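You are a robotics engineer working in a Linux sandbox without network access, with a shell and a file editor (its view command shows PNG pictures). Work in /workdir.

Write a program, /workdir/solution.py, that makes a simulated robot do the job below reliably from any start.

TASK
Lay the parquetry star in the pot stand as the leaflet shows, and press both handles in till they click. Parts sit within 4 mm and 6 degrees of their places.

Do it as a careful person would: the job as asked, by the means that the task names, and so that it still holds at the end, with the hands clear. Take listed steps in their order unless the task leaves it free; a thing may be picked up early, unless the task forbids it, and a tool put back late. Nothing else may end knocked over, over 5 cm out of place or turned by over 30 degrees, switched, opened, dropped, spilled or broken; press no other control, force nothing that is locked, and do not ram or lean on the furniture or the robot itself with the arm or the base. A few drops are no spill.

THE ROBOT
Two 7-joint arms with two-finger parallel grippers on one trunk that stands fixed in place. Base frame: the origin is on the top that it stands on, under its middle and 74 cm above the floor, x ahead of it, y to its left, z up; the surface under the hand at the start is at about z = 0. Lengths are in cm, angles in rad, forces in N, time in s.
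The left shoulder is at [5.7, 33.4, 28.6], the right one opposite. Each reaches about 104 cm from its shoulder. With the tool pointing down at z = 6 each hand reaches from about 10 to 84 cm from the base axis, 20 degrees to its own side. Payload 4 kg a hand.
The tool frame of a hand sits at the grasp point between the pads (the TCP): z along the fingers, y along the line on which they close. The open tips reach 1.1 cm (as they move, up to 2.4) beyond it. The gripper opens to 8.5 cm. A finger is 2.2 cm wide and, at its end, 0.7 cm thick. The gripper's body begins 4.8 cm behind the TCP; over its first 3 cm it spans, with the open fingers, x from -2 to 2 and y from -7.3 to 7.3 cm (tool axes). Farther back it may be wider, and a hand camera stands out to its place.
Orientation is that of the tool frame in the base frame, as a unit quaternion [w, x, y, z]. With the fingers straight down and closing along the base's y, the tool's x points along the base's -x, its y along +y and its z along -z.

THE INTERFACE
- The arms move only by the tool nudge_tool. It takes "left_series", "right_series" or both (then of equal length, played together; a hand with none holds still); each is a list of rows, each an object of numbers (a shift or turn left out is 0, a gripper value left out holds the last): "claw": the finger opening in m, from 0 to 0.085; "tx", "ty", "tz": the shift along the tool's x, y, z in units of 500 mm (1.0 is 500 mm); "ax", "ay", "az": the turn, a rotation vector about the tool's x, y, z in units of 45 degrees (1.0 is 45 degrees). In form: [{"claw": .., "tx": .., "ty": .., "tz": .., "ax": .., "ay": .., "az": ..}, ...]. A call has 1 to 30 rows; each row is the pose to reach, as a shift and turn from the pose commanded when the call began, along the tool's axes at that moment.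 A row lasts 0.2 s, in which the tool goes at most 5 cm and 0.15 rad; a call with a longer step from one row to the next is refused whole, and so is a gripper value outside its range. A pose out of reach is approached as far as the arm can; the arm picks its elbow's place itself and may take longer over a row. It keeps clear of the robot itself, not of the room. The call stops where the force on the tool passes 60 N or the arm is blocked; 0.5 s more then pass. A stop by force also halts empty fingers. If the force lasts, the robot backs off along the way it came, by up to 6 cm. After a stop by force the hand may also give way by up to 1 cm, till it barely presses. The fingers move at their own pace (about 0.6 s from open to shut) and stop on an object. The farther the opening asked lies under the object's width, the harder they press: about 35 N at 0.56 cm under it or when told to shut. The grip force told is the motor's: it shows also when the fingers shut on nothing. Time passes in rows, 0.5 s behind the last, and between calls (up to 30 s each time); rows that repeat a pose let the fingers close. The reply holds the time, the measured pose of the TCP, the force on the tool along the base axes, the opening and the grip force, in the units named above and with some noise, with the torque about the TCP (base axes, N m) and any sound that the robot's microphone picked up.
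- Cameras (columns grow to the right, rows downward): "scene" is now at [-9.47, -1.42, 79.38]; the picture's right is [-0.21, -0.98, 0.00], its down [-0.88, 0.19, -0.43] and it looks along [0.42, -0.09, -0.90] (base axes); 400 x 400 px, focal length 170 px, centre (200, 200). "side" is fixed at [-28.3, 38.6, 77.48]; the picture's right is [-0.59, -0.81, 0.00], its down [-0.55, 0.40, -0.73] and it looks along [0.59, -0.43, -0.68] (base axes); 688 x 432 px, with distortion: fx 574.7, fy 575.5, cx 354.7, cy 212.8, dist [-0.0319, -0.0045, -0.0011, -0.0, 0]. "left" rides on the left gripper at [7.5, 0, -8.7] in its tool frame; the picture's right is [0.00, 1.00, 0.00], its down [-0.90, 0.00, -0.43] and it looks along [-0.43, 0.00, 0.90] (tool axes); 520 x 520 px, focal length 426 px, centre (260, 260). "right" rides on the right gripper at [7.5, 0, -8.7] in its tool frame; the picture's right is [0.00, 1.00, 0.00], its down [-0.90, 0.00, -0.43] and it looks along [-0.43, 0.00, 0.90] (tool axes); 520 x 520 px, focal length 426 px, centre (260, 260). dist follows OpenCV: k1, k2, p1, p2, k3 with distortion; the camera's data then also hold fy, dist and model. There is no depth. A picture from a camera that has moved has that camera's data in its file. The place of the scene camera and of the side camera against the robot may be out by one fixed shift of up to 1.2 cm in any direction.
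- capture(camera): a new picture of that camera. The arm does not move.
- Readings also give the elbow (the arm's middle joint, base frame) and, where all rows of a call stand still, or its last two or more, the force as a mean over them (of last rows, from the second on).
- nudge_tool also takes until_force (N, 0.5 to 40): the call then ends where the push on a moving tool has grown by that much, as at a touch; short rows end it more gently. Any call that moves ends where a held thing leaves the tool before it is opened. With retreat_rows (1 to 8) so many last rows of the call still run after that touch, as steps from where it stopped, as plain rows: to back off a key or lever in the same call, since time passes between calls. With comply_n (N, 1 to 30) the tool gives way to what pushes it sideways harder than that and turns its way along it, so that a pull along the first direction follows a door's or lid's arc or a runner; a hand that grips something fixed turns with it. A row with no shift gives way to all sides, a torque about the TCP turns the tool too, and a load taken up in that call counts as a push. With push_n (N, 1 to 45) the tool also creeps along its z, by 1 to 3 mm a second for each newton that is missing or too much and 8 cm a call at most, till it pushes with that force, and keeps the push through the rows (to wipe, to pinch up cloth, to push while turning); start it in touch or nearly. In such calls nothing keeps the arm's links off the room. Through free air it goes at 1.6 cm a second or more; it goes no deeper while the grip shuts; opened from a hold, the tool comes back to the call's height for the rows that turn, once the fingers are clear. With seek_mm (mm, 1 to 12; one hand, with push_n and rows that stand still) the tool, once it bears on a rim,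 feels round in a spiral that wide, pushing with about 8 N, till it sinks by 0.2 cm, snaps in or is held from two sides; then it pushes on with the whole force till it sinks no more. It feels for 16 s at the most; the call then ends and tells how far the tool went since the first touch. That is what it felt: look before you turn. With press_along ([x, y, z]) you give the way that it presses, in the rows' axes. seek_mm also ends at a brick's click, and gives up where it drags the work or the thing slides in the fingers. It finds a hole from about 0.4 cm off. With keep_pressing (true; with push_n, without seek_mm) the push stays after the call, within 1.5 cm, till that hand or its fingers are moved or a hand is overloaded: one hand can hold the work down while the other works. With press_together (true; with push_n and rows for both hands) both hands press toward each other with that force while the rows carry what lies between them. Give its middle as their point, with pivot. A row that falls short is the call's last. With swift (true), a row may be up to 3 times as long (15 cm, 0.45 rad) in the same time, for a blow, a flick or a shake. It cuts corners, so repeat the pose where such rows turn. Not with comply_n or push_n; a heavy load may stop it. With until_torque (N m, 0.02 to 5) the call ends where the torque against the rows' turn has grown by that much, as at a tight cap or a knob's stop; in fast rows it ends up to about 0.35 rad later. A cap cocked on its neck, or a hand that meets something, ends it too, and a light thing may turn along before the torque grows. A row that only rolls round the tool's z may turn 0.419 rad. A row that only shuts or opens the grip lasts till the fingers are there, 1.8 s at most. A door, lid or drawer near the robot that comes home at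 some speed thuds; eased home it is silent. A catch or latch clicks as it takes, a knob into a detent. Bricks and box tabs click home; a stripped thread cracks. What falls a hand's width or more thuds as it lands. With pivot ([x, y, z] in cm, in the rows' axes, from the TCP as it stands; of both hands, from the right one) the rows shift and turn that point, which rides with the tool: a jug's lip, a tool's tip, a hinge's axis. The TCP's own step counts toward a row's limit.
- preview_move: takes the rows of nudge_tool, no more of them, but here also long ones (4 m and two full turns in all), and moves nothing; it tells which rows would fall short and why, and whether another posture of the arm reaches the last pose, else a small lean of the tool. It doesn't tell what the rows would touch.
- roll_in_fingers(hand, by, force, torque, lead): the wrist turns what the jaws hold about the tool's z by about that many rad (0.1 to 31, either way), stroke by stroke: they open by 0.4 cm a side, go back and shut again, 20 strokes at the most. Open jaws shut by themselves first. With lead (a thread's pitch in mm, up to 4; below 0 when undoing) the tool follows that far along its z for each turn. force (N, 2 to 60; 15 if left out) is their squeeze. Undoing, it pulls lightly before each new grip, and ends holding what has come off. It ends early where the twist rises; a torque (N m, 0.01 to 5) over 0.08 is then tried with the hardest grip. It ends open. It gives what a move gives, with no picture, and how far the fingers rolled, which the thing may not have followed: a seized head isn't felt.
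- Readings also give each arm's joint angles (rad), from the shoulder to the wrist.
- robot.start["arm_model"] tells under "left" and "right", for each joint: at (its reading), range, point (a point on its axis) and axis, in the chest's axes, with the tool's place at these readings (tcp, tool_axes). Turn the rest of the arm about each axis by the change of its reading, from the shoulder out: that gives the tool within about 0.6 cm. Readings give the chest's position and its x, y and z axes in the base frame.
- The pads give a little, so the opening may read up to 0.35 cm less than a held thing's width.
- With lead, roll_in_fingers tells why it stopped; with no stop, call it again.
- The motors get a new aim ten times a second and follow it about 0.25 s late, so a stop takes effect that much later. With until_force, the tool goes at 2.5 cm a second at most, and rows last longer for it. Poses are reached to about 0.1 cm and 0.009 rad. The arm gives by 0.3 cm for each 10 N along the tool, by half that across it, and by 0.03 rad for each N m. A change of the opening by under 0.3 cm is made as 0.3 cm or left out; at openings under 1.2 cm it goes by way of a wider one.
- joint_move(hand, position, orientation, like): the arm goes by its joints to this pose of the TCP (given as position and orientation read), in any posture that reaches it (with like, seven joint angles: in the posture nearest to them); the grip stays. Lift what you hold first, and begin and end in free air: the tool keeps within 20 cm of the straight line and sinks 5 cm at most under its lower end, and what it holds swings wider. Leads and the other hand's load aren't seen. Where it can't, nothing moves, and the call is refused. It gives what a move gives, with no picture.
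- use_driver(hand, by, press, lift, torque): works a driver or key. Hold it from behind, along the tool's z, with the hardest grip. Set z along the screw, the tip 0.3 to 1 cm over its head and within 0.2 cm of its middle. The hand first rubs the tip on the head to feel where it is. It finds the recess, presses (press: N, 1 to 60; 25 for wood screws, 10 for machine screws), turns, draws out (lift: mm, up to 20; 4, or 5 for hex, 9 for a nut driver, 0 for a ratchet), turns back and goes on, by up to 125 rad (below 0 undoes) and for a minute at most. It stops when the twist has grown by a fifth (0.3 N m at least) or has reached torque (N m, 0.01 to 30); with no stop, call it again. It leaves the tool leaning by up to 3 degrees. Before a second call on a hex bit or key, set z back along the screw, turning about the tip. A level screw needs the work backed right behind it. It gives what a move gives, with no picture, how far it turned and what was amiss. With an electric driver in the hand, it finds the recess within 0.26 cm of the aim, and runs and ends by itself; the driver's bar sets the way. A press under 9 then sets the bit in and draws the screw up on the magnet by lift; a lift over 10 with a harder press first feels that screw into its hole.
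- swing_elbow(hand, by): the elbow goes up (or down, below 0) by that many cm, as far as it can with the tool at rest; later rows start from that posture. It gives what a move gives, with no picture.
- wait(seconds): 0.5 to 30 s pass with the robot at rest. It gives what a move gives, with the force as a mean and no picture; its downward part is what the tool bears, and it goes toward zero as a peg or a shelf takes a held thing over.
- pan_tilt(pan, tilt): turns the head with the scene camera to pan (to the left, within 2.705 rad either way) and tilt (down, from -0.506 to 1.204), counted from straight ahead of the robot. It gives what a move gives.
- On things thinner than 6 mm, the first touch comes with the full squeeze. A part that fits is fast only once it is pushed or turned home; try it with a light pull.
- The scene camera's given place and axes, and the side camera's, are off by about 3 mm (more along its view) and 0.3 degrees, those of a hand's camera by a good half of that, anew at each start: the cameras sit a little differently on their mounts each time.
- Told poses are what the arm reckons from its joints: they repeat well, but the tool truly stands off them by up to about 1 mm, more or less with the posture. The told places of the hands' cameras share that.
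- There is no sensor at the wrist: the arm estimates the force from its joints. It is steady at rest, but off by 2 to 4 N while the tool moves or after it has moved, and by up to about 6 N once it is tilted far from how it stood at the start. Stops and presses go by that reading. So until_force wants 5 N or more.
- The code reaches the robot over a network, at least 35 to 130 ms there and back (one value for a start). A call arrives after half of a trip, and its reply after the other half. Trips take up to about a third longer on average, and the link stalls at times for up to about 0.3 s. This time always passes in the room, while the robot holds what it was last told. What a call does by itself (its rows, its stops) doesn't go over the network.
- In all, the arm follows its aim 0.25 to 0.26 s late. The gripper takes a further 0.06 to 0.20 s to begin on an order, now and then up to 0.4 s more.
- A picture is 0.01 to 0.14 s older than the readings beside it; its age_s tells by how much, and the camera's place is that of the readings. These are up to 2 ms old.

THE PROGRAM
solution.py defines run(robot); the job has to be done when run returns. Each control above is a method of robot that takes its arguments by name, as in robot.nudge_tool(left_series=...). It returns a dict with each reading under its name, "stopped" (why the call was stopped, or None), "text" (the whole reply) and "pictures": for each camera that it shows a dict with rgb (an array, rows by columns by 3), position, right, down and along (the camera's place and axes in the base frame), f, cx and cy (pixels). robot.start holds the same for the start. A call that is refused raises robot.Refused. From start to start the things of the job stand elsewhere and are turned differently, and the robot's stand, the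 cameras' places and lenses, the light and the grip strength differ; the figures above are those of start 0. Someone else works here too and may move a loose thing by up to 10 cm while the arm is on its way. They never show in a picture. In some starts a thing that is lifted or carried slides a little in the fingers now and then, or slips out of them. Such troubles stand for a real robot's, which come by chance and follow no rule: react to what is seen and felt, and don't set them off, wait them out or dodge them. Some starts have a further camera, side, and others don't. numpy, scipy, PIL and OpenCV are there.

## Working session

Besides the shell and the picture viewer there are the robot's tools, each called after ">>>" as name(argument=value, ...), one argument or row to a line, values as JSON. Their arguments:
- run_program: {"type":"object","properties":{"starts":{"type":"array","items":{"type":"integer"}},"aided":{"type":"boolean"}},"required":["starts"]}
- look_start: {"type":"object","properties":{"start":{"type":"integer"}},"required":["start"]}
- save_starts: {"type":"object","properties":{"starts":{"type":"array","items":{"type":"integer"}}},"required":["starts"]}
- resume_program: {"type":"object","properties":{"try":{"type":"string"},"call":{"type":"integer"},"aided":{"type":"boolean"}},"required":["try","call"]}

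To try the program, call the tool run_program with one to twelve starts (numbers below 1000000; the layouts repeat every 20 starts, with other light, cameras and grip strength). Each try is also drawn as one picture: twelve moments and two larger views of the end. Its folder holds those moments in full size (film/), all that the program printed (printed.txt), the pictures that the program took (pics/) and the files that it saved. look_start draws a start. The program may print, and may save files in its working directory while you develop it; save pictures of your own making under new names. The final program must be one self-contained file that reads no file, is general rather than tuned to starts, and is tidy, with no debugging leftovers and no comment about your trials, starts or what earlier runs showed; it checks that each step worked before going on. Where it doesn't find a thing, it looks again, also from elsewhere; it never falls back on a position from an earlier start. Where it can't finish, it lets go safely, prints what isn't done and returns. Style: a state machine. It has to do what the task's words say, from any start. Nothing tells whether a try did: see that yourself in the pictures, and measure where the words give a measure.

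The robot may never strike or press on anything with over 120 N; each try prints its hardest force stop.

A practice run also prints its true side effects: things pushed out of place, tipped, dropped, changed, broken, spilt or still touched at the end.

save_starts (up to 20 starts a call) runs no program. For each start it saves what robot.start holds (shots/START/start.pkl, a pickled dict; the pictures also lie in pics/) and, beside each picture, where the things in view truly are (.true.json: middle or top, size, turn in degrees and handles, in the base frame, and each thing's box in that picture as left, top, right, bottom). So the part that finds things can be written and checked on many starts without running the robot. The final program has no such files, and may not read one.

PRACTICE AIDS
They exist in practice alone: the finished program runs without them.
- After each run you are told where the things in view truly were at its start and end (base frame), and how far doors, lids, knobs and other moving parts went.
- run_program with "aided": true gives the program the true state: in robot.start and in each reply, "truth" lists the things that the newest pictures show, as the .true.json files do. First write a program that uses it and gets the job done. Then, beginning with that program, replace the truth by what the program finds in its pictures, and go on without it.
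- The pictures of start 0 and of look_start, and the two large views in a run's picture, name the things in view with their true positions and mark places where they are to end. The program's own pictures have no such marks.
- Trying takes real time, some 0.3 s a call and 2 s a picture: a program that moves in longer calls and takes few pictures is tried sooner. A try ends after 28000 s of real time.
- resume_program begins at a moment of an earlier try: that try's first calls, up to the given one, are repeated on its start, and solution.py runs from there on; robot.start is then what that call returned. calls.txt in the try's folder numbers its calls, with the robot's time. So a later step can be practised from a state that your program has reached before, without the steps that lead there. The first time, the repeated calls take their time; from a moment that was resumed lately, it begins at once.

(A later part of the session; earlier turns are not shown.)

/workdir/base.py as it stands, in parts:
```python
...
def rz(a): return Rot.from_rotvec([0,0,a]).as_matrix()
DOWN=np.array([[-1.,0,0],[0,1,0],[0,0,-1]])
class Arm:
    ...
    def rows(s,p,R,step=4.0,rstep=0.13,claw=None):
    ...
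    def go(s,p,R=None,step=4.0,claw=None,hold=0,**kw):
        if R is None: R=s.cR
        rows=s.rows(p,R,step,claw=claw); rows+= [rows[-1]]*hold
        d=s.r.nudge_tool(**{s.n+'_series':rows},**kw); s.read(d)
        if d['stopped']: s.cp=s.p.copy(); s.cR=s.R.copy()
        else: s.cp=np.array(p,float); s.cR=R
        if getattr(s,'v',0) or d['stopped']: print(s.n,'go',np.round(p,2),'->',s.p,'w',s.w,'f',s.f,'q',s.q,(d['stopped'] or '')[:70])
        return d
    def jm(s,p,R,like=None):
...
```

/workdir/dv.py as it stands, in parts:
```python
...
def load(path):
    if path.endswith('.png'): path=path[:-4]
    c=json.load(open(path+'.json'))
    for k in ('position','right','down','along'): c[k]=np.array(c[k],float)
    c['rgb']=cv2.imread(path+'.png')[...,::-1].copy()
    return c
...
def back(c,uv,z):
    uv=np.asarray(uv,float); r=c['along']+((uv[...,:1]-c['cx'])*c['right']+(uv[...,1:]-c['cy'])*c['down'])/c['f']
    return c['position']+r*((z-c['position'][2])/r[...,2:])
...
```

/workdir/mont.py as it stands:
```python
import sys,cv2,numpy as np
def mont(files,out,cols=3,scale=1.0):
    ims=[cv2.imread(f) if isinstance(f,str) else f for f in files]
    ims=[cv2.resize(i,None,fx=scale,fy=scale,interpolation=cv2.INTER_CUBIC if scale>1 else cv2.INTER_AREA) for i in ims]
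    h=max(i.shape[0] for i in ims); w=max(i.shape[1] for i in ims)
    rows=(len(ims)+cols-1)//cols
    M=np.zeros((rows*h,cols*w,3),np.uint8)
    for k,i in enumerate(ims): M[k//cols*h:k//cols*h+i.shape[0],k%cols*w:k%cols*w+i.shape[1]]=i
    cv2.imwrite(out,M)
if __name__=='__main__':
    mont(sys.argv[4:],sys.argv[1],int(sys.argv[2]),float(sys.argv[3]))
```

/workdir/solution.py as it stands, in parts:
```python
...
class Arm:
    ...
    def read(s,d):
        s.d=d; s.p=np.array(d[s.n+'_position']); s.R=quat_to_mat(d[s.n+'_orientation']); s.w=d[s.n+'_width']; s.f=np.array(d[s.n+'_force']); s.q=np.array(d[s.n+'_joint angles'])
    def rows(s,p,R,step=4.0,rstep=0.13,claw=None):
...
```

View /workdir/v/a.png

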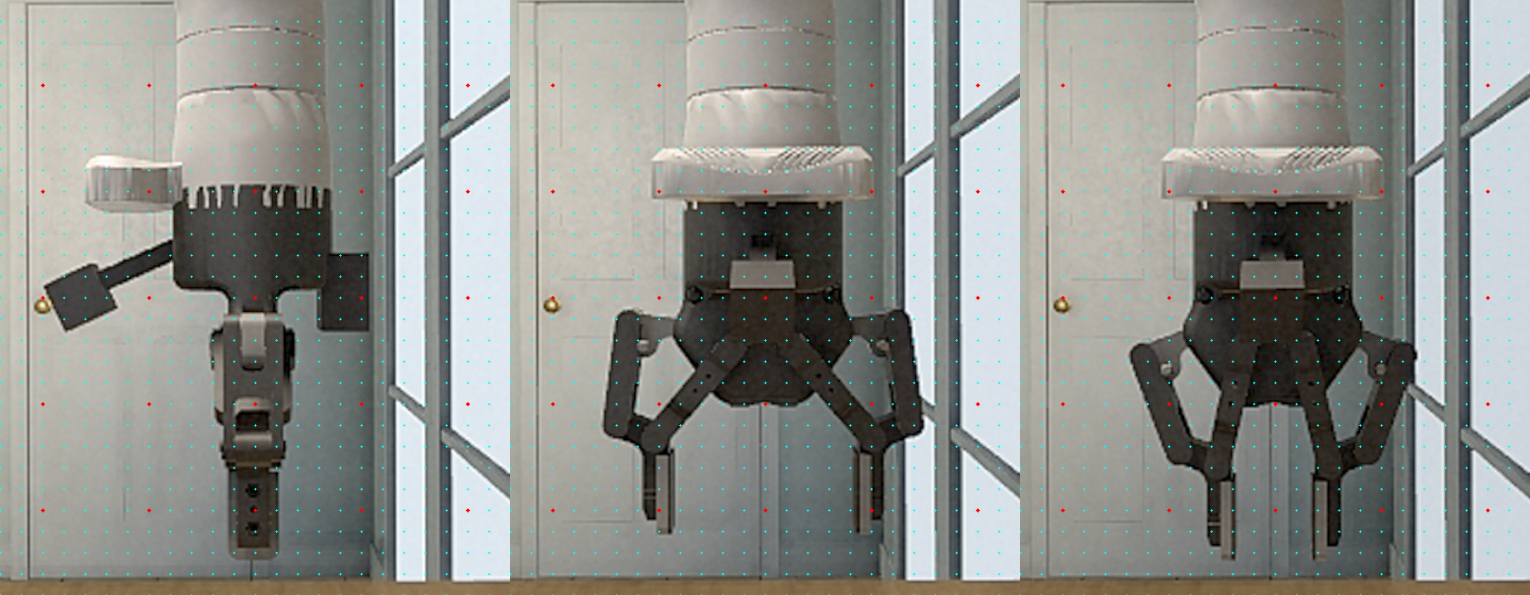

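```bash
cd /workdir && cat base.py > solution.py; cat >> solution.py <<'EOF'
def reach(w): return np.interp(w,[0,1.3,2.5,3.6,4.5,5.5,7,8.5],[2.40,2.43,2.40,2.29,2.17,1.99,1.61,1.1])
def tr(d,name):
    return [(t['centre'],t['yaw'],t['tilt']) for t in d.get('truth',{}).get('things',[]) if name in t['name']] if isinstance(d.get('truth'),dict) else [(t['centre'],t['yaw'],t['tilt']) for t in d.get('truth',[]) if name in t['name']]
def run(robot):
    R=Arm(robot,'right'); L=Arm(robot,'left')
    R.go([35,-10,30]); R.jm([32,-17,25],rz(np.radians(-126))@DOWN,like=[0.5,0.2,0,2.0,0,0.9,0.4])
    Rg=rz(np.radians(24-150))@DOWN
    # fine positioning
    rng=np.random.default_rng(0)
    for k in range(4):
        T=np.array([32,-17.1,8])+rng.normal(size=3)*[1,1,0]
        R.go(T+[0,0,3],Rg); R.go(T,Rg); e=[R.p-T]
        for i in range(3):
            R.go(R.cp+(T-R.p),Rg); e.append(R.p-T)
        print('fine',np.round(e,2).tolist())
    R.go([32,-17.1,9],Rg,claw=5.0,hold=2)
    d=robot.capture(camera='right'); print(type(d.get('truth')),str(d.get('truth'))[:300])
    z=2.2-0.5+2.3
    R.go([32,-17.1,z],Rg); print(R.p)
    d=R.go([32,-17.1,z],Rg,claw=3.0); print('grip',R.w,d['right_grip_force'],R.p,R.f)
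    d=robot.capture(camera='right'); 
    R.go([32,-17.1,z+4],Rg); d=robot.capture(camera='right'); print(R.p,R.w,tr(d,'black'))
    Rp=rz(np.radians(90-150-60))@DOWN
    T=np.array([32+3.64*np.cos(np.radians(30)),3.64*np.sin(np.radians(30)),0])
    R.go(T+[0,0,z+4],Rp); d=robot.capture(camera='right'); print(R.p,R.w,tr(d,'black'))
    R.go(T+[0,0,z+1.65],Rp); d=robot.capture(camera='right'); print(R.p,R.w,tr(d,'black'))
    R.go(T+[0,0,z+1.65],Rp,claw=4.4); d=robot.capture(camera='right'); print(R.p,R.w,tr(d,'black'))
    R.go(T+[0,0,14],Rp); d=robot.capture(camera='right'); print(R.p,R.w,tr(d,'black'))
    # handle
    u=np.array([np.cos(np.radians(85)),np.sin(np.radians(85)),0]); bar=np.array([37.9,-44.1,0.65])-1.65*u
    th=np.radians(30); up=np.array([0,0,1.])
    tz=u*np.sin(th)-up*np.cos(th); tx=-(u*np.cos(th)+up*np.sin(th)); ty=np.cross(tz,tx)
    Rh=np.stack([tx,ty,tz],1)
    R.v=1
    R.go([36,-30,16],Rp,claw=8.5)
    off=1.63-0.15
    R.go(bar-tz*(off+8),Rh); d=robot.capture(camera='right'); print(tr(d,'handle'))
    R.go(bar-tz*(off+1.5),Rh,claw=7.9)
    R.go(bar-tz*off+0.2*up,Rh,step=0.3,until_force=6)
    d=R.go(R.cp,Rh,claw=6.0); print(d['right_grip_force']); d=robot.capture(camera='right'); print(tr(d,'handle'))
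    R.go(R.cp+8*up,Rh); d=robot.capture(camera='right'); print(tr(d,'handle'))
    th=np.radians(60); v=np.array([0,1.,0])
    tz=v*np.sin(th)-up*np.cos(th); tx=(v*np.cos(th)+up*np.sin(th)); ty=np.cross(tz,tx)
    Rq=np.stack([tx,ty,tz],1)
    bar=np.array([32,-9.85,2.4+3.95])
    for yy in (1,):
        print(robot.preview_move(right_series=R.rows(bar-tz*off+4*up,Rq,step=8))['text'])
    R.go([38,-30,14],rz(np.radians(90))@DOWN if 0 else Rh)
    R.go([36,-22,14],rz(np.radians(-0))@Rh)
    print(Rot.from_matrix(Rq@R.cR.T).as_rotvec())
    R.go(bar-tz*off+4*up,Rq); d=robot.capture(camera='right'); print(tr(d,'handle'))
    R.go(bar-tz*off+0.6*up,Rq); d=robot.capture(camera='right'); print(tr(d,'handle'))
    robot.capture(camera='side')
EOF
```

```text
(no output)
```

>>> run_program(
  starts=[16],
  aided=true,
)

```text
start 16: the program ran to its end; ended at 58 s after 54 calls; force stops 0; side effects: pq handle1 is still touched; picture: runs/005_start16/film.png
truly, at the start (base frame, cm): cream diamond middle [32.0, 24.3, 1.6], turned 24.0 degrees; black diamond middle [23.2, 16.5, 1.6], turned -14.0 degrees; cream diamond middle [23.2, -23.7, 1.6], turned -14.0 degrees; black diamond middle [32.0, -17.1, 1.6], turned 24.0 degrees; cream diamond middle [40.8, 16.5, 1.6], turned -8.0 degrees; black diamond middle [44.6, -25.5, 1.6], turned 157.0 degrees; red diamond middle [32.0, 17.1, 1.6], turned 24.0 degrees; red diamond middle [20.2, 24.8, 1.6], turned -64.0 degrees; red diamond middle [32.6, 38.5, 0.7], turned -17.0 degrees; red diamond middle [17.9, -3.6, 1.4], turned -101.0 degrees; red diamond middle [40.8, -16.5, 1.6], turned -8.0 degrees; red diamond middle [32.0, -24.3, 1.6], turned 24.0 degrees; bar handle middle [40.9, 32.5, 1.5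], turned -68.0 degrees; bar handle middle [37.9, -44.1, 0.6], turned -95.0 degrees; pot stand middle [32.0, 0.0, 1.8], turned -90.0 degrees; parquetry project board middle [32.0, 0.0, 1.2], turned -90.0 degrees
truly, at the end (base frame, cm): cream diamond middle [32.0, 24.3, 1.6], turned 24.0 degrees; black diamond middle [23.2, 16.5, 1.6], turned -14.0 degrees; cream diamond middle [23.2, -23.7, 1.6], turned -14.0 degrees; black diamond middle [35.2, 1.8, 2.6], turned 30.0 degrees; cream diamond middle [40.8, 16.5, 1.6], turned -8.0 degrees; black diamond middle [44.6, -25.5, 1.6], turned 157.0 degrees; red diamond middle [32.0, 17.1, 1.6], turned 24.0 degrees; red diamond middle [20.2, 24.8, 1.6], turned -64.0 degrees; red diamond middle [32.6, 38.5, 0.7], turned -17.0 degrees; red diamond middle [17.9, -3.6, 1.4], turned -101.0 degrees; red diamond middle [40.8, -16.5, 1.6], turned -8.0 degrees; red diamond middle [32.0, -24.3, 1.6], turned 24.0 degrees; bar handle middle [40.9, 32.5, 1.5], turned -68.0 degrees; bar handle middle [32.0, -9.6, 5.3], turned -90.0 degrees; pot stand middle [32.0, 0.0, 1.8], turned -90.0 degrees; parquetry project board middle [32.0, 0.0, 1.2], turned -90.0 degrees
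], 'yaw': -14.0, 'tilt': 0, 'foot_top_z': [0.9, 2.2]}, {'name': 'cream diamond', 'centre': 
[ 31.96 -17.09   3.96]
grip 3.57 24.5 [ 31.96 -17.09   3.99] [-0.7  0.2  1.2]
[ 31.95 -17.17   8.03] 3.57 [([23.2, 16.5, 1.6], -14.0, 0), ([32.0, -17.1, 5.6], 24.0, 0), ([44.6, -25.5, 1.6], 157.0, 0)]
[35.16  1.88  7.95] 3.57 [([23.2, 16.5, 1.6], -14.0, 0), ([35.2, 1.9, 5.5], 30.0, 0), ([44.6, -25.5, 1.6], 157.0, 0)]
[35.16  1.81  5.67] 3.57 [([23.2, 16.5, 1.6], -14.0, 0), ([35.2, 1.9, 3.2], 30.0, 0), ([44.6, -25.5, 1.6], 157.0, 0)]
[35.15  1.81  5.64] 4.49 [([23.2, 16.5, 1.6], -14.0, 0), ([35.2, 1.8, 2.6], 30.0, 0), ([44.6, -25.5, 1.6], 157.0, 0)]
[35.16  1.8  14.06] 4.49 [([23.2, 16.5, 1.6], -14.0, 0), ([35.2, 1.8, 2.6], 30.0, 0), ([44.6, -25.5, 1.6], 157.0, 0)]
right go [ 36 -30  16] -> [ 35.99 -29.96  16.01] w 8.47 f [ 0.9 -0.9  1.3] q [ 0.117  0.204  0.026  2.18  -0.01   0.759  0.965] 
right go [ 37.34 -50.47   8.86] -> [ 37.34 -50.43   8.84] w 8.47 f [-1.1  0.5  3.4] q [-0.429  0.747  0.616  1.868 -0.763  1.246 -0.182] 
[([40.9, 32.5, 1.5], -68.0, 91), ([37.9, -44.1, 0.6], -95.0, 91)]
right go [ 37.63 -47.23   3.23] -> [ 37.7  -47.26   3.2 ] w 7.89 f [-1.7  0.5  3.7] q [-0.412  0.834  0.545  1.955 -0.876  1.096 -0.103] 
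right go [ 37.69 -46.48   2.13] -> [ 37.65 -46.52   2.17] w 7.89 f [-1.  -0.1  3. ] q [-0.408  0.852  0.527  1.974 -0.902  1.066 -0.084] 
right go [ 37.69 -46.48   2.13] -> [ 37.65 -46.55   2.2 ] w 7.0 f [-0.8 -0.8  3.6] q [-0.408  0.85   0.529  1.974 -0.902  1.066 -0.084] 
39.2
[([40.9, 32.5, 1.5], -68.0, 91), ([37.9, -44.1, 0.6], -94.0, 91)]
right go [ 37.69 -46.48  10.13] -> [ 37.67 -46.56  10.19] w 7.0 f [-0.7  0.1 -0.2] q [-0.344  0.679  0.62   1.946 -0.771  1.213 -0.229] 
[([40.9, 32.5, 1.5], -68.0, 91), ([37.9, -44.1, 8.6], -94.0, 91)]
every row is in reach
right go [ 38 -30  14] -> [ 37.97 -29.97  14.05] w 7.0 f [-0.2 -1.7 -0.7] q [ 0.035  0.428  0.555  2.199 -0.852  1.023 -0.531] 
right go [ 36 -22  14] -> [ 35.94 -21.99  14.  ] w 7.0 f [ 0.6 -0.6  0.8] q [ 0.218  0.349  0.473  2.321 -0.962  0.869 -0.648] 
[ 0.09504018  2.17677802 -2.17677802]
right go [ 32.   -11.13  11.09] -> [ 32.04 -11.16  11.09] w 7.0 f [0.2 0.3 2.2] q [ 0.269  0.906  0.642  2.48  -1.44   1.518 -2.929] 
[([40.9, 32.5, 1.5], -68.0, 91), ([32.1, -9.6, 8.7], -90.0, 1)]
right go [ 32.   -11.13   7.69] -> [ 32.05 -11.16   7.62] w 7.0 f [-0.2 -0.7  0.9] q [ 0.257  1.03   0.606  2.459 -1.501  1.538 -2.845] 
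[([40.9, 32.5, 1.5], -68.0, 91), ([32.0, -9.6, 5.3], -90.0, 1)]
```

```bash
cd /workdir && grep fine runs/005_start16/printed.txt; cd runs/005_start16/pics; ls *.png | tr '\n' ' '; F=$(ls *_right.png); python3 /workdir/mont.py /workdir/v/a.png 3 1 $(echo "$F" | sed -n '4p;6p;8p;11p;13p') $(echo "$F" | sed -n '$p'); cd ..; cat calls.txt | tail -4
```

```text
fine [[-0.04, -0.03, 0.0], [-0.04, -0.03, -0.01], [0.09, 0.09, 0.0], [-0.02, -0.03, -0.04]]
fine [[-0.01, 0.01, -0.04], [-0.02, 0.02, 0.05], [0.08, -0.02, -0.06], [-0.04, -0.0, 0.05]]
fine [[0.03, -0.06, -0.04], [0.03, 0.06, 0.02], [-0.09, -0.05, -0.01], [0.06, 0.05, 0.0]]
fine [[-0.03, -0.06, -0.03], [0.05, 0.06, -0.01], [-0.04, -0.03, 0.06], [-0.04, -0.02, 0.04]]
000_left.png 000_right.png 000_scene.png 000_side.png 028_right.png 031_right.png 033_right.png 036_right.png 038_right.png 040_right.png 042_right.png 046_right.png 051_right.png 053_right.png 060_right.png 062_right.png 063_side.png 51 57.1 s capture
52 57.9 s nudge_tool
53 58.0 s capture
54 58.1 s capture
```

View /workdir/v/a.png

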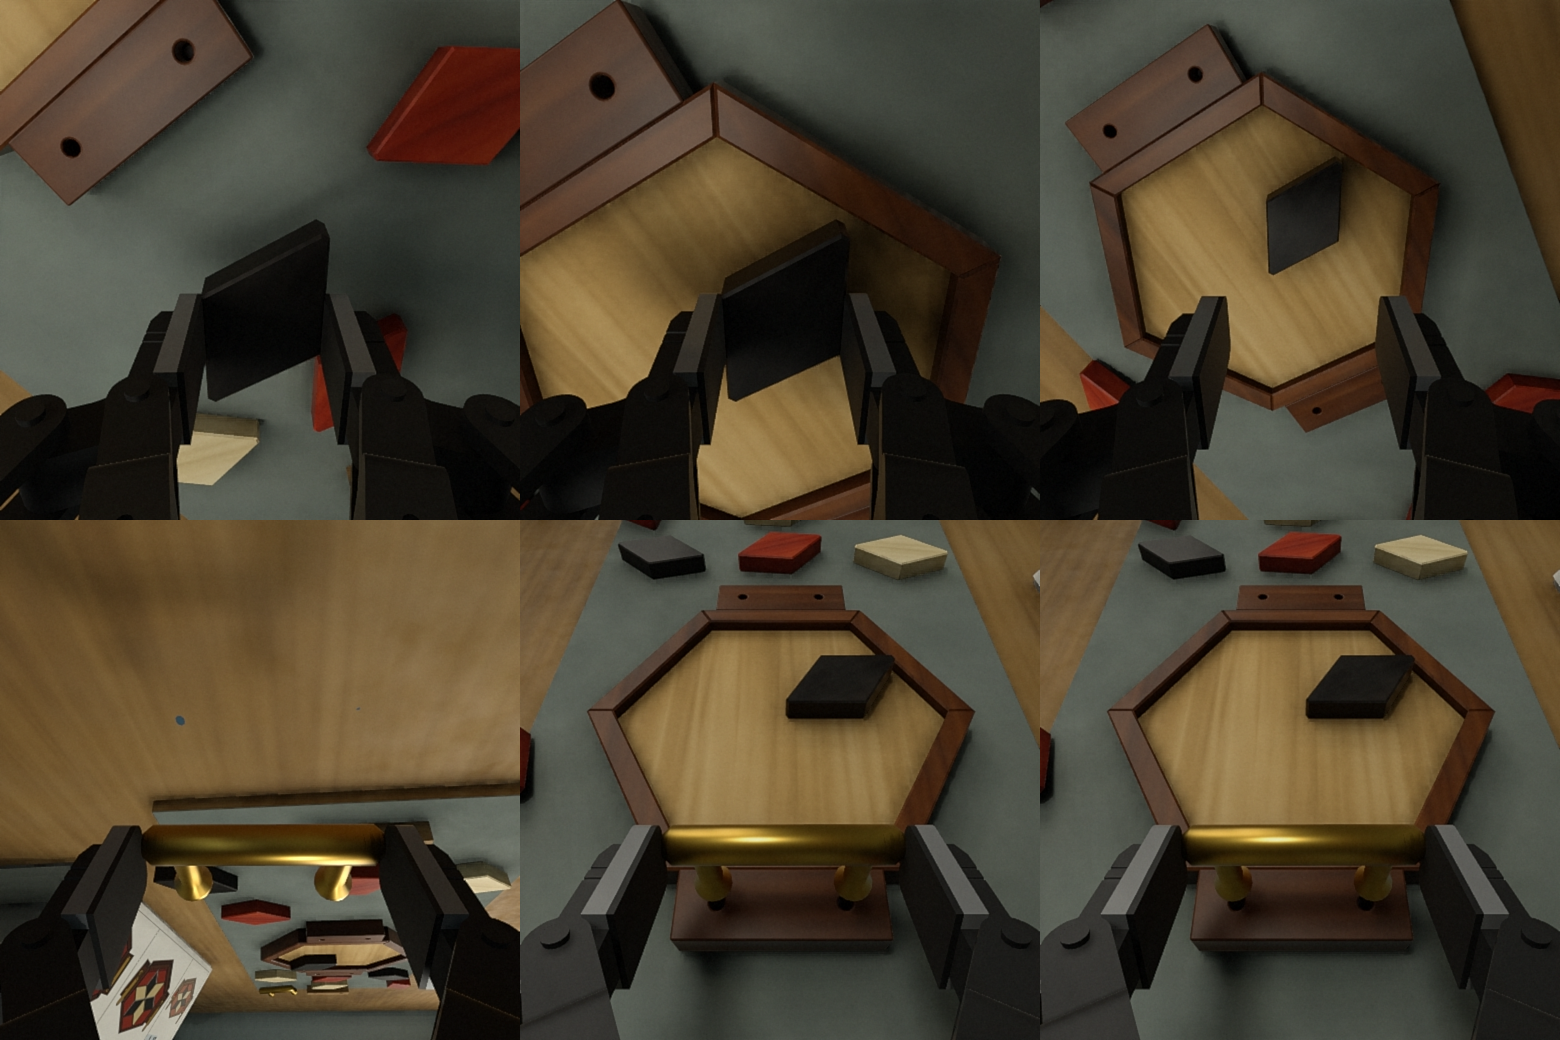

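```bash
cd /workdir && cat >> base.py <<'EOF'
def reach(w): return np.interp(w,[0,1.3,2.5,3.6,4.5,5.5,7,8.5],[2.40,2.43,2.40,2.29,2.17,1.99,1.61,1.1])
def tr(d,name):
    T=d.get('truth',[]); T=T.get('things',[]) if isinstance(T,dict) else T
    return [(t['centre'],t['yaw'],t['tilt']) for t in T if name in t['name']]
def extra(d): return {k:v for k,v in d.items() if not k.startswith(('left','right','chest','head','text','truth','pictures'))}
EOF
cat base.py > solution.py; cat >> solution.py <<'EOF'
def run(robot):
    d=robot.wait(seconds=0.5); robot.start.update({k:v for k,v in d.items() if k!='pictures'})
    R=Arm(robot,'right'); R.v=1; up=np.array([0,0,1.])
    R.go(R.p+[0,-0.25,0])
    for k in range(9):
        d=R.go(R.cp-0.2*up,hold=2); c=robot.capture(camera='right'); print(tr(c,'handle')[-1],tr(c,'stand'),extra(d))
        if R.f[2]>8: break
    R.go(R.cp,claw=8.5); c=robot.capture(camera='right'); print(tr(c,'handle')[-1])
    R.go(R.cp-R.cR[:,2]*5); c=robot.capture(camera='right'); print(tr(c,'handle')[-1])
    R.go([32,-9.85,16],R.cR)
    Rv=rz(np.radians(-90))@DOWN
    R.go([32,-9.85,16],Rv,claw=0); c=robot.capture(camera='right'); print(tr(c,'handle')[-1])
    R.go([32,-9.85,10])
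    d=R.go([32,-9.85,7.5],step=0.2,until_force=6); 
    for k in range(10):
        d=R.go(R.cp-0.15*up,hold=2); c=robot.capture(camera='right'); print(tr(c,'handle')[-1],tr(c,'stand'),extra(d))
        if R.f[2]>45: break
    R.go([32,-9.85,14]); c=robot.capture(camera='right'); print(tr(c,'handle')[-1])
EOF
```

```text
(no output)
```

>>> resume_program(
  try="runs/005_start16",
  call=54,
  aided=true,
)

```text
start 16: the program ran to its end; ended at 96 s after 51 calls; force stops 0; side effects: none; picture: runs/006_start16/film.png
truly, at the start (base frame, cm): cream diamond middle [32.0, 24.3, 1.6], turned 24.0 degrees; black diamond middle [23.2, 16.5, 1.6], turned -14.0 degrees; cream diamond middle [23.2, -23.7, 1.6], turned -14.0 degrees; black diamond middle [32.0, -17.1, 1.6], turned 24.0 degrees; cream diamond middle [40.8, 16.5, 1.6], turned -8.0 degrees; black diamond middle [44.6, -25.5, 1.6], turned 157.0 degrees; red diamond middle [32.0, 17.1, 1.6], turned 24.0 degrees; red diamond middle [20.2, 24.8, 1.6], turned -64.0 degrees; red diamond middle [32.6, 38.5, 0.7], turned -17.0 degrees; red diamond middle [17.9, -3.6, 1.4], turned -101.0 degrees; red diamond middle [40.8, -16.5, 1.6], turned -8.0 degrees; red diamond middle [32.0, -24.3, 1.6], turned 24.0 degrees; bar handle middle [40.9, 32.5, 1.5], turned -68.0 degrees; bar handle middle [37.9, -44.1, 0.6], turned -95.0 degrees; pot stand middle [32.0, 0.0, 1.8], turned -90.0 degrees; parquetry project board middle [32.0, 0.0, 1.2], turned -90.0 degrees
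truly, at the end (base frame, cm): cream diamond middle [32.0, 24.3, 1.6], turned 24.0 degrees; black diamond middle [23.2, 16.5, 1.6], turned -14.0 degrees; cream diamond middle [23.2, -23.7, 1.6], turned -14.0 degrees; black diamond middle [35.2, 1.8, 2.6], turned 30.0 degrees; cream diamond middle [40.8, 16.5, 1.6], turned -8.0 degrees; black diamond middle [44.6, -25.5, 1.6], turned 157.0 degrees; red diamond middle [32.0, 17.1, 1.6], turned 24.0 degrees; red diamond middle [20.2, 24.8, 1.6], turned -64.0 degrees; red diamond middle [32.6, 38.5, 0.7], turned -17.0 degrees; red diamond middle [17.9, -3.6, 1.4], turned -101.0 degrees; red diamond middle [40.8, -16.5, 1.6], turned -8.0 degrees; red diamond middle [32.0, -24.3, 1.6], turned 24.0 degrees; bar handle middle [40.9, 32.5, 1.5], turned -68.0 degrees; bar handle middle [32.0, -9.8, 3.9], turned -90.0 degrees; pot stand middle [32.0, 0.0, 1.8], turned -90.0 degrees; parquetry project board middle [32.0, 0.0, 1.2], turned -90.0 degrees
1] w 0.0 f [-0.1 -1.5  2.2] q [ 0.782  1.086  1.354  2.517 -1.374  2.051 -3.061] 
right go [32.   -9.85  7.35] -> [31.63 -8.26 14.71] w 0.0 f [ 0.8 -1.5  2.4] q [ 0.785  1.089  1.351  2.52  -1.379  2.051 -3.061] 
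([32.0, -9.8, 3.9], -90.0, 0) [([32.0, 0.0, 1.8], -90.0, 0)] {'stopped': None, 'time_s': 81.9}
right go [32.   -9.85  7.2 ] -> [31.62 -8.17 14.71] w 0.0 f [ 1.  -1.2  2.2] q [ 0.789  1.089  1.351  2.52  -1.382  2.051 -3.065] 
([32.0, -9.8, 3.9], -90.0, 0) [([32.0, 0.0, 1.8], -90.0, 0)] {'stopped': None, 'time_s': 83.2}
right go [32.   -9.85  7.05] -> [31.63 -8.06 14.59] w 0.0 f [ 0.7 -0.7  2. ] q [ 0.792  1.091  1.347  2.52  -1.389  2.051 -3.067] 
([32.0, -9.8, 3.9], -90.0, 0) [([32.0, 0.0, 1.8], -90.0, 0)] {'stopped': None, 'time_s': 84.6}
right go [32.   -9.85  6.9 ] -> [31.63 -7.96 14.49] w 0.0 f [ 0.4 -0.4  2.2] q [ 0.794  1.094  1.344  2.52  -1.395  2.053 -3.068] 
([32.0, -9.8, 3.9], -90.0, 0) [([32.0, 0.0, 1.8], -90.0, 0)] {'stopped': None, 'time_s': 86.1}
right go [32.   -9.85  6.75] -> [31.54 -7.89 14.49] w 0.0 f [-0.3 -0.7  1. ] q [ 0.789  1.098  1.335  2.519 -1.395  2.054 -3.06 ] 
([32.0, -9.8, 3.9], -90.0, 0) [([32.0, 0.0, 1.8], -90.0, 0)] {'stopped': None, 'time_s': 87.6}
right go [32.   -9.85  6.6 ] -> [31.56 -7.8  14.46] w 0.0 f [ 0.1 -1.   1. ] q [ 0.792  1.098  1.335  2.519 -1.398  2.054 -3.063] 
([32.0, -9.8, 3.9], -90.0, 0) [([32.0, 0.0, 1.8], -90.0, 0)] {'stopped': None, 'time_s': 89.0}
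right go [32.   -9.85  6.45] -> [31.56 -7.8  14.46] w 0.0 f [ 0. -1.  1.] q [ 0.792  1.098  1.335  2.519 -1.398  2.054 -3.063] 
([32.0, -9.8, 3.9], -90.0, 0) [([32.0, 0.0, 1.8], -90.0, 0)] {'stopped': None, 'time_s': 89.9}
right go [32.   -9.85  6.3 ] -> [31.57 -7.69 14.35] w 0.0 f [ 0.1 -1.2  1.2] q [ 0.796  1.101  1.332  2.519 -1.405  2.056 -3.063] 
([32.0, -9.8, 3.9], -90.0, 0) [([32.0, 0.0, 1.8], -90.0, 0)] {'stopped': None, 'time_s': 91.3}
right go [32.   -9.85  6.15] -> [31.57 -7.59 14.25] w 0.0 f [-0.4 -0.5  1.7] q [ 0.798  1.103  1.328  2.52  -1.41   2.056 -3.065] 
([32.0, -9.8, 3.9], -90.0, 0) [([32.0, 0.0, 1.8], -90.0, 0)] {'stopped': None, 'time_s': 92.6}
right go [32.   -9.85  6.  ] -> [31.56 -7.5  14.26] w 0.0 f [ 0.3 -0.5  1.5] q [ 0.801  1.103  1.328  2.524 -1.417  2.054 -3.058] 
([32.0, -9.8, 3.9], -90.0, 0) [([32.0, 0.0, 1.8], -90.0, 0)] {'stopped': None, 'time_s': 94.0}
right go [32.   -9.85 14.  ] -> [ 31.55 -14.15  18.46] w 0.0 f [0.6 0.7 2. ] q [ 0.559  0.833  1.272  2.47  -1.157  1.847 -3.056] 
([32.0, -9.8, 3.9], -90.0, 0)
```

```bash
cd /workdir; head -30 runs/006_start16/printed.txt | sed 's/ q \[.*//' | cut -c1-220
```

```text
right go [ 32.03 -11.41   7.69] -> [ 32.   -11.39   7.67] w 7.0 f [-0.2  0.1 -0.1]
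right go [ 32.03 -11.41   7.49] -> [ 31.98 -11.39   7.54] w 7.0 f [-0.3 -0.4  0.7]
([32.0, -9.8, 5.2], -90.0, 1) [([32.0, 0.0, 1.8], -90.0, 0)] {'stopped': None, 'time_s': 61.2}
right go [ 32.03 -11.41   7.29] -> [ 32.   -11.39   7.33] w 7.0 f [ 0.3 -0.7  0.9]
([32.0, -9.8, 4.9], -90.0, 1) [([32.0, 0.0, 1.8], -90.0, 0)] {'stopped': None, 'time_s': 62.6}
right go [ 32.03 -11.41   7.09] -> [ 32.03 -11.39   7.13] w 7.0 f [-0.1 -1.   1.5]
([32.0, -9.8, 4.8], -90.0, 1) [([32.0, 0.0, 1.8], -90.0, 0)] {'stopped': None, 'time_s': 63.9}
right go [ 32.03 -11.41   6.89] -> [ 31.99 -11.38   6.91] w 7.0 f [-0.1 -1.   1.5]
([32.0, -9.8, 4.5], -90.0, 1) [([32.0, 0.0, 1.8], -90.0, 0)] {'stopped': None, 'time_s': 65.2}
right go [ 32.03 -11.41   6.69] -> [ 32.03 -11.36   6.7 ] w 7.0 f [-0.4 -0.9  1.8]
([32.0, -9.8, 4.3], -90.0, 1) [([32.0, 0.0, 1.8], -90.0, 0)] {'stopped': None, 'time_s': 66.5}
right go [ 32.03 -11.41   6.49] -> [ 32.   -11.37   6.52] w 7.0 f [-0.9 -0.5  1.8]
([32.0, -9.8, 4.1], -90.0, 1) [([32.0, 0.0, 1.8], -90.0, 0)] {'stopped': None, 'time_s': 67.8}
right go [ 32.03 -11.41   6.29] -> [ 32.   -11.35   6.33] w 7.0 f [-0.7 -0.5  2.5]
([32.0, -9.8, 3.9], -90.0, 1) [([32.0, 0.0, 1.8], -90.0, 0)] {'stopped': None, 'time_s': 69.1}
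right go [ 32.03 -11.41   6.09] -> [ 32.   -11.35   6.32] w 7.0 f [-0.8 -0.5  5.6]
([32.0, -9.8, 3.9], -90.0, 1) [([32.0, 0.0, 1.8], -90.0, 0)] {'stopped': None, 'time_s': 70.5}
right go [ 32.03 -11.41   5.89] -> [ 32.   -11.35   6.3 ] w 7.0 f [-1.2 -1.8 10.4]
([32.0, -9.8, 3.9], -90.0, 1) [([32.0, 0.0, 1.8], -90.0, 0)] {'stopped': None, 'time_s': 71.8}
right go [ 32.03 -11.41   5.89] -> [ 32.   -11.37   6.3 ] w 8.53 f [-0.9 -0.7  3. ]
([32.0, -9.8, 3.9], -90.0, 0)
right go [ 32.03 -15.74   8.4 ] -> [ 32.05 -15.8    8.4 ] w 8.53 f [-1.   0.   1.1]
([32.0, -9.8, 3.9], -90.0, 0)
right go [32.   -9.85 16.  ] -> [32.   -9.85 16.06] w 8.53 f [-0.7 -1.1  2.3]
right go [32.   -9.85 16.  ] -> [31.9  -9.93 16.  ] w 0.0 f [-1.3 -0.5  2. ]
([32.0, -9.8, 3.9], -90.0, 0)
right go [32.   -9.85 10.  ] -> [31.74 -9.19 15.35] w 0.0 f [-0.5 -0.8  2.4]
right go [32.   -9.85  7.5 ] -> [31.7  -8.42 14.81] w 0.0 f [-0.1 -1.5  2.2]
right go [32.   -9.85  7.35] -> [31.63 -8.26 14.71] w 0.0 f [ 0.8 -1.5  2.4]
([32.0, -9.8, 3.9], -90.0, 0) [([32.0, 0.0, 1.8], -90.0, 0)] {'stopped': None, 'time_s': 81.9}
```

```bash
cd /workdir && mkdir -p src && cat > src/geom.py <<'EOF'
import cv2
import numpy as np
from scipy import ndimage
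from scipy.spatial.transform import Rotation

# ---------------------------------------------------------------- geometry (cm, rad)

UP = np.array([0.0, 0.0, 1.0])
TOOL_DOWN = np.diag([-1.0, 1.0, -1.0])
rad = np.radians


def turn(vector):
    return Rotation.from_rotvec(vector).as_matrix()


def rot_x(angle):
    return turn([angle, 0, 0])


def rot_y(angle):
    return turn([0, angle, 0])


def rot_z(angle):
    return turn([0, 0, angle])


def rotvec(matrix):
    return Rotation.from_matrix(matrix).as_rotvec()


def wrap(angle, period=2 * np.pi):
    return (angle + period / 2) % period - period / 2


def unit(v):
    return v / (np.linalg.norm(v, axis=-1, keepdims=True) + 1e-12)


def heading(angle):
    return np.array([np.cos(angle), np.sin(angle), 0.0])


def swing(a, b):
    """Rotation vector of the shortest turn that takes the direction a to b."""
    axis = np.cross(a, b)
    return unit(axis) * np.arctan2(np.linalg.norm(axis), a @ b)


def flat_distance(a, b):
    return float(np.hypot(a[0] - b[0], a[1] - b[1]))


class Pose:
    """A place p and the axes R (columns) of a frame."""

    def __init__(self, p, R=np.eye(3)):
        self.p = np.array(p, float)
        self.R = np.array(R, float)

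    def __matmul__(self, other):
        return Pose(self.p + self.R @ other.p, self.R @ other.R)

    def __call__(self, points):
        return np.asarray(points, float) @ self.R.T + self.p

    def inverse(self):
        return Pose(-self.R.T @ self.p, self.R.T)

    def moved(self, shift):
        return Pose(self.p + shift, self.R)

    def backed(self, distance):
        return self.moved(-distance * self.R[:, 2])

    @property
    def yaw(self):
        return float(np.arctan2(self.R[1, 0], self.R[0, 0]))

    @property
    def tilt(self):
        return float(np.arccos(np.clip(self.R[2, 2], -1, 1)))


def hand_down(p, yaw, pitch=0.0):
    """Tool pose with the camera on the side `yaw`; a positive pitch lowers the camera's side."""
    return Pose(p, rot_z(yaw + np.pi) @ TOOL_DOWN @ rot_y(-pitch))
EOF
cat > src/arm.py <<'EOF'


# ---------------------------------------------------------------- arms

JOINT_LIMITS = np.array([3.05, 2.19, 3.05, 2.53, 3.05, 2.04, 3.05])
OPEN = 8.5


def finger_reach(width):
    """How far the finger tips stand out beyond the tool point at this opening."""
    return float(np.interp(width, [0, 1.3, 2.5, 3.6, 4.5, 5.5, 7.0, 8.5],
                           [2.40, 2.43, 2.40, 2.29, 2.17, 1.99, 1.61, 1.10]))


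class Arm:
    """One arm: its readings, a simple model of its joints, and its moves."""

    def __init__(self, robot, side):
        self.robot, self.side = robot, side
        model = robot.start["arm_model"][side]
        points = np.array(model["point"]) + robot.start["chest position"]
        self.shoulder = np.array([points[0, 0], points[0, 1], points[1, 2]])
        self.upper = np.linalg.norm(points[3] - points[1])
        self.fore = np.linalg.norm(points[5] - points[3])
        self.hand = np.linalg.norm(np.array(model["tcp"]) - model["point"][5])
        self.sign = -np.sign(model["axis"][0][2])
        self.mount = Pose([0, 0, 0])
        self.heard = ""
        self.read(robot.start)
        self.aim = self.pose

    def read(self, reply):
        w, x, y, z = reply[self.side + "_orientation"]
        self.pose = Pose(reply[self.side + "_position"], Rotation.from_quat([x, y, z, w]).as_matrix())
        self.width = reply[self.side + "_width"]
        self.force = np.array(reply[self.side + "_force"])
        self.joints = np.array(reply[self.side + "_joint angles"])
        self.stopped = reply["stopped"]
        self.heard += " ".join(str(v) for k, v in reply.items() if "sound" in k or "heard" in k)

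    def bearing(self, p):
        return float(np.arctan2(p[1] - self.shoulder[1], p[0] - self.shoulder[0]))

    def posture(self, pose):
        """Joint angles that reach the pose with the elbow up, or None where it is too far."""
        wrist = pose.backed(self.hand).p
        v = wrist - self.shoulder
        d, a, b = np.linalg.norm(v), self.upper, self.fore
        if not abs(a - b) < d < a + b - 0.1:
            return None
        elbow = np.arccos((d * d - a * a - b * b) / (2 * a * b))
        lift = np.arccos(v[2] / d) - np.arccos((a * a + d * d - b * b) / (2 * a * d))
        bearing = self.bearing(wrist)
        M = (rot_z(bearing) @ rot_y(lift + elbow)).T @ pose.R @ rot_z(np.pi)
        side = 1.0 if M[0, 2] > -0.5 * abs(M[1, 2]) else -1.0
        roll = np.arctan2(side * M[1, 2], side * M[0, 2])
        bend = side * np.arccos(np.clip(M[2, 2], -1, 1))
        twist = np.arctan2(side * M[2, 1], -side * M[2, 0])
        s = self.sign
        return np.array([-s * bearing, lift, 0.0, elbow, s * roll, bend, s * twist])

    def strain(self, pose):
        """0 for an easy pose, growing as the joints near their ends; infinite out of reach."""
        q = self.posture(pose)
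        if q is None:
            return np.inf
        room = JOINT_LIMITS - np.abs(q)
        if np.any(room < [0.3, 0.1, 0, 0.05, 0.2, 0.08, 0.15]) or abs(q[0]) > 2.0:
            return np.inf
        near = np.maximum(0, 1 - room / [1, 1, 1, 0.2, 1.5, 0.4, 2.0])
        return float(np.sum(near ** 2) + max(0, 1 - q[3] / 0.6) + max(0, 1 - abs(q[5]) / 0.3))

    def spin(self, pose):
        """The tool's lean off straight down, and its turn counted from the middle of the wrist's range."""
        lean = swing(-UP, pose.R[:, 2])
        return lean, wrap(Pose(pose.p, turn(-lean) @ pose.R).yaw - self.bearing(pose.p))

    def between(self, a, b):
        """Way points from pose a to pose b that keep off the own shoulder and the wrist's ends."""
        (lean_a, spin_a), (lean_b, spin_b) = self.spin(a), self.spin(b)
        inner = min(28.0, flat_distance(a.p, self.shoulder), flat_distance(b.p, self.shoulder))
        n = 1 + int(max(np.linalg.norm(b.p - a.p) / 6, abs(spin_b - spin_a) / 0.4,
                        np.linalg.norm(lean_b - lean_a) / 0.3))
        way = []
        for t in np.arange(1, n) / n:
            p = a.p + t * (b.p - a.p)
            p += heading(self.bearing(p)) * max(0.0, inner - flat_distance(p, self.shoulder))
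            level = hand_down(p, self.bearing(p) + spin_a + t * (spin_b - spin_a))
            way.append(Pose(p, turn(lean_a + t * (lean_b - lean_a)) @ level.R))
        return way + [b]

    def row(self, pose, claw=None):
        local = self.aim.inverse() @ pose
        values = np.concatenate([local.p / 50, rotvec(local.R) / (np.pi / 4)])
        row = dict(zip(("tx", "ty", "tz", "ax", "ay", "az"), map(float, values)))
        if claw is not None:
            row["claw"] = float(np.clip(claw / 100, 0, 0.085))
        return row

    def steps(self, way, step, angle):
        """The way cut into steps of at most that length and turn."""
        out, last = [], self.aim
        for pose in way:
            shift, spin = pose.p - last.p, rotvec(pose.R @ last.R.T)
            n = 1 + int(max(np.linalg.norm(shift) / step, np.linalg.norm(spin) / angle))
            out += [Pose(last.p + shift * k / n, turn(spin * k / n) @ last.R) for k in range(1, n + 1)]
            last = pose
        return out

    def can_follow(self, way):
        picks = np.unique(np.linspace(0, len(way) - 1, min(30, len(way))).round().astype(int))
        try:
            reply = self.robot.preview_move(**{self.side + "_series": [self.row(way[k]) for k in picks]})
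        except self.robot.Refused:
            return False
        return "short" not in reply["text"]

    def settle(self, reply, goal):
        """Takes in the reply to a move, and tells whether the goal was reached."""
        self.read(reply)
        arrived = (not self.stopped and np.linalg.norm(self.pose.p - goal.p) < 0.35
                   and np.linalg.norm(rotvec(self.pose.R @ goal.R.T)) < 0.03)
        self.aim = goal if arrived else self.pose
        return arrived

    def follow(self, way, step=4.0, claw=None, hold=0, **options):
        """Moves through the way points, and tells whether the last was reached."""
        poses = self.steps(way, step, 0.13)
        poses += poses[-1:] * hold
        while poses:
            turned = [np.linalg.norm(rotvec(self.aim.R.T @ pose.R)) > 2.6 for pose in poses[:30]]
            count = turned.index(True) if True in turned else 30
            part, poses = poses[:count], poses[count:]
            rows = [self.row(pose, claw) for pose in part]
            if not self.settle(self.robot.nudge_tool(**{self.side + "_series": rows}, **options), part[-1]):
                return False
        return True

    def move(self, pose, **options):
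        return self.follow([pose], **options)

    def grip(self, width):
        self.move(self.aim, claw=width)

    def swing_to(self, pose):
        """Goes to the pose by the joints, into the posture with the elbow up."""
        x, y, z, w = map(float, Rotation.from_matrix(pose.R).as_quat())
        like = self.posture(pose)
        try:
            reply = self.robot.joint_move(hand=self.side, position=pose.p.tolist(), orientation=[w, x, y, z],
                                          **({} if like is None else {"like": like.tolist()}))
        except self.robot.Refused:
            return False
        return self.settle(reply, pose)
EOF
cat src/geom.py src/arm.py > solution.py; cat >> solution.py <<'EOF'
def run(robot):
    import pickle
    A={s:Arm(robot,s) for s in ('left','right')}
    def park(a):
        b=np.sign(a.shoulder[1])*rad(55)
        return hand_down(a.shoulder*[1,1,0]+33*heading(b)+[0,0,32],b)
    for a in A.values():
        p=a.pose.p.copy(); p[2]=36; p[0]=min(p[0],40)
        a.move(Pose(p,a.pose.R)); t=time_=robot.wait(seconds=0.5)['time_s']
        ok=a.swing_to(park(a)); print(a.side,ok,a.joints,a.posture(a.pose).round(2))
    for side,ys in (('left',(36,10)),('right',(-15,-42))):
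        a=A[side]
        for y in ys:
            T=hand_down([34,y,34],0,-rad(25.5))
            way=a.between(a.aim,T); print(a.can_follow(way),a.follow(way),a.strain(T),a.joints,a.posture(T).round(2))
            c=robot.capture(camera=side); print(c['pictures'][side]['along'],c['pictures'][side]['position'])
        a.follow(a.between(a.aim,park(a)))
    robot.capture(camera='scene')
EOF
python3 - <<'EOF'
import sys; sys.path.insert(0,'/workdir')
from dv import *
c=load('/workdir/shots/9/pics/000_scene'); print(back(c,np.array([[25.,256],[72,145],[325,160],[370,301]]),0).round(0))
c=load('/workdir/shots/16/pics/000_scene'); print(back(c,np.array([[1.,300],[60,143],[370,140],[399,292]]),0).round(0))
exec(open('/workdir/src/geom.py').read())
print(hand_down([0,0,0],0,-rad(25.5)).R.round(2))
EOF
```

```text
[[ -8.  87.   0.]
 [ 66. 101.   0.]
 [ 73. -74.   0.]
 [ -7. -73.   0.]]
[[  -9.   75.    0.]
 [  71.   79.    0.]
 [  70. -100.    0.]
 [  -9.  -77.    0.]]
[[ 0.9  -0.    0.43]
 [-0.   -1.   -0.  ]
 [ 0.43  0.   -0.9 ]]
```

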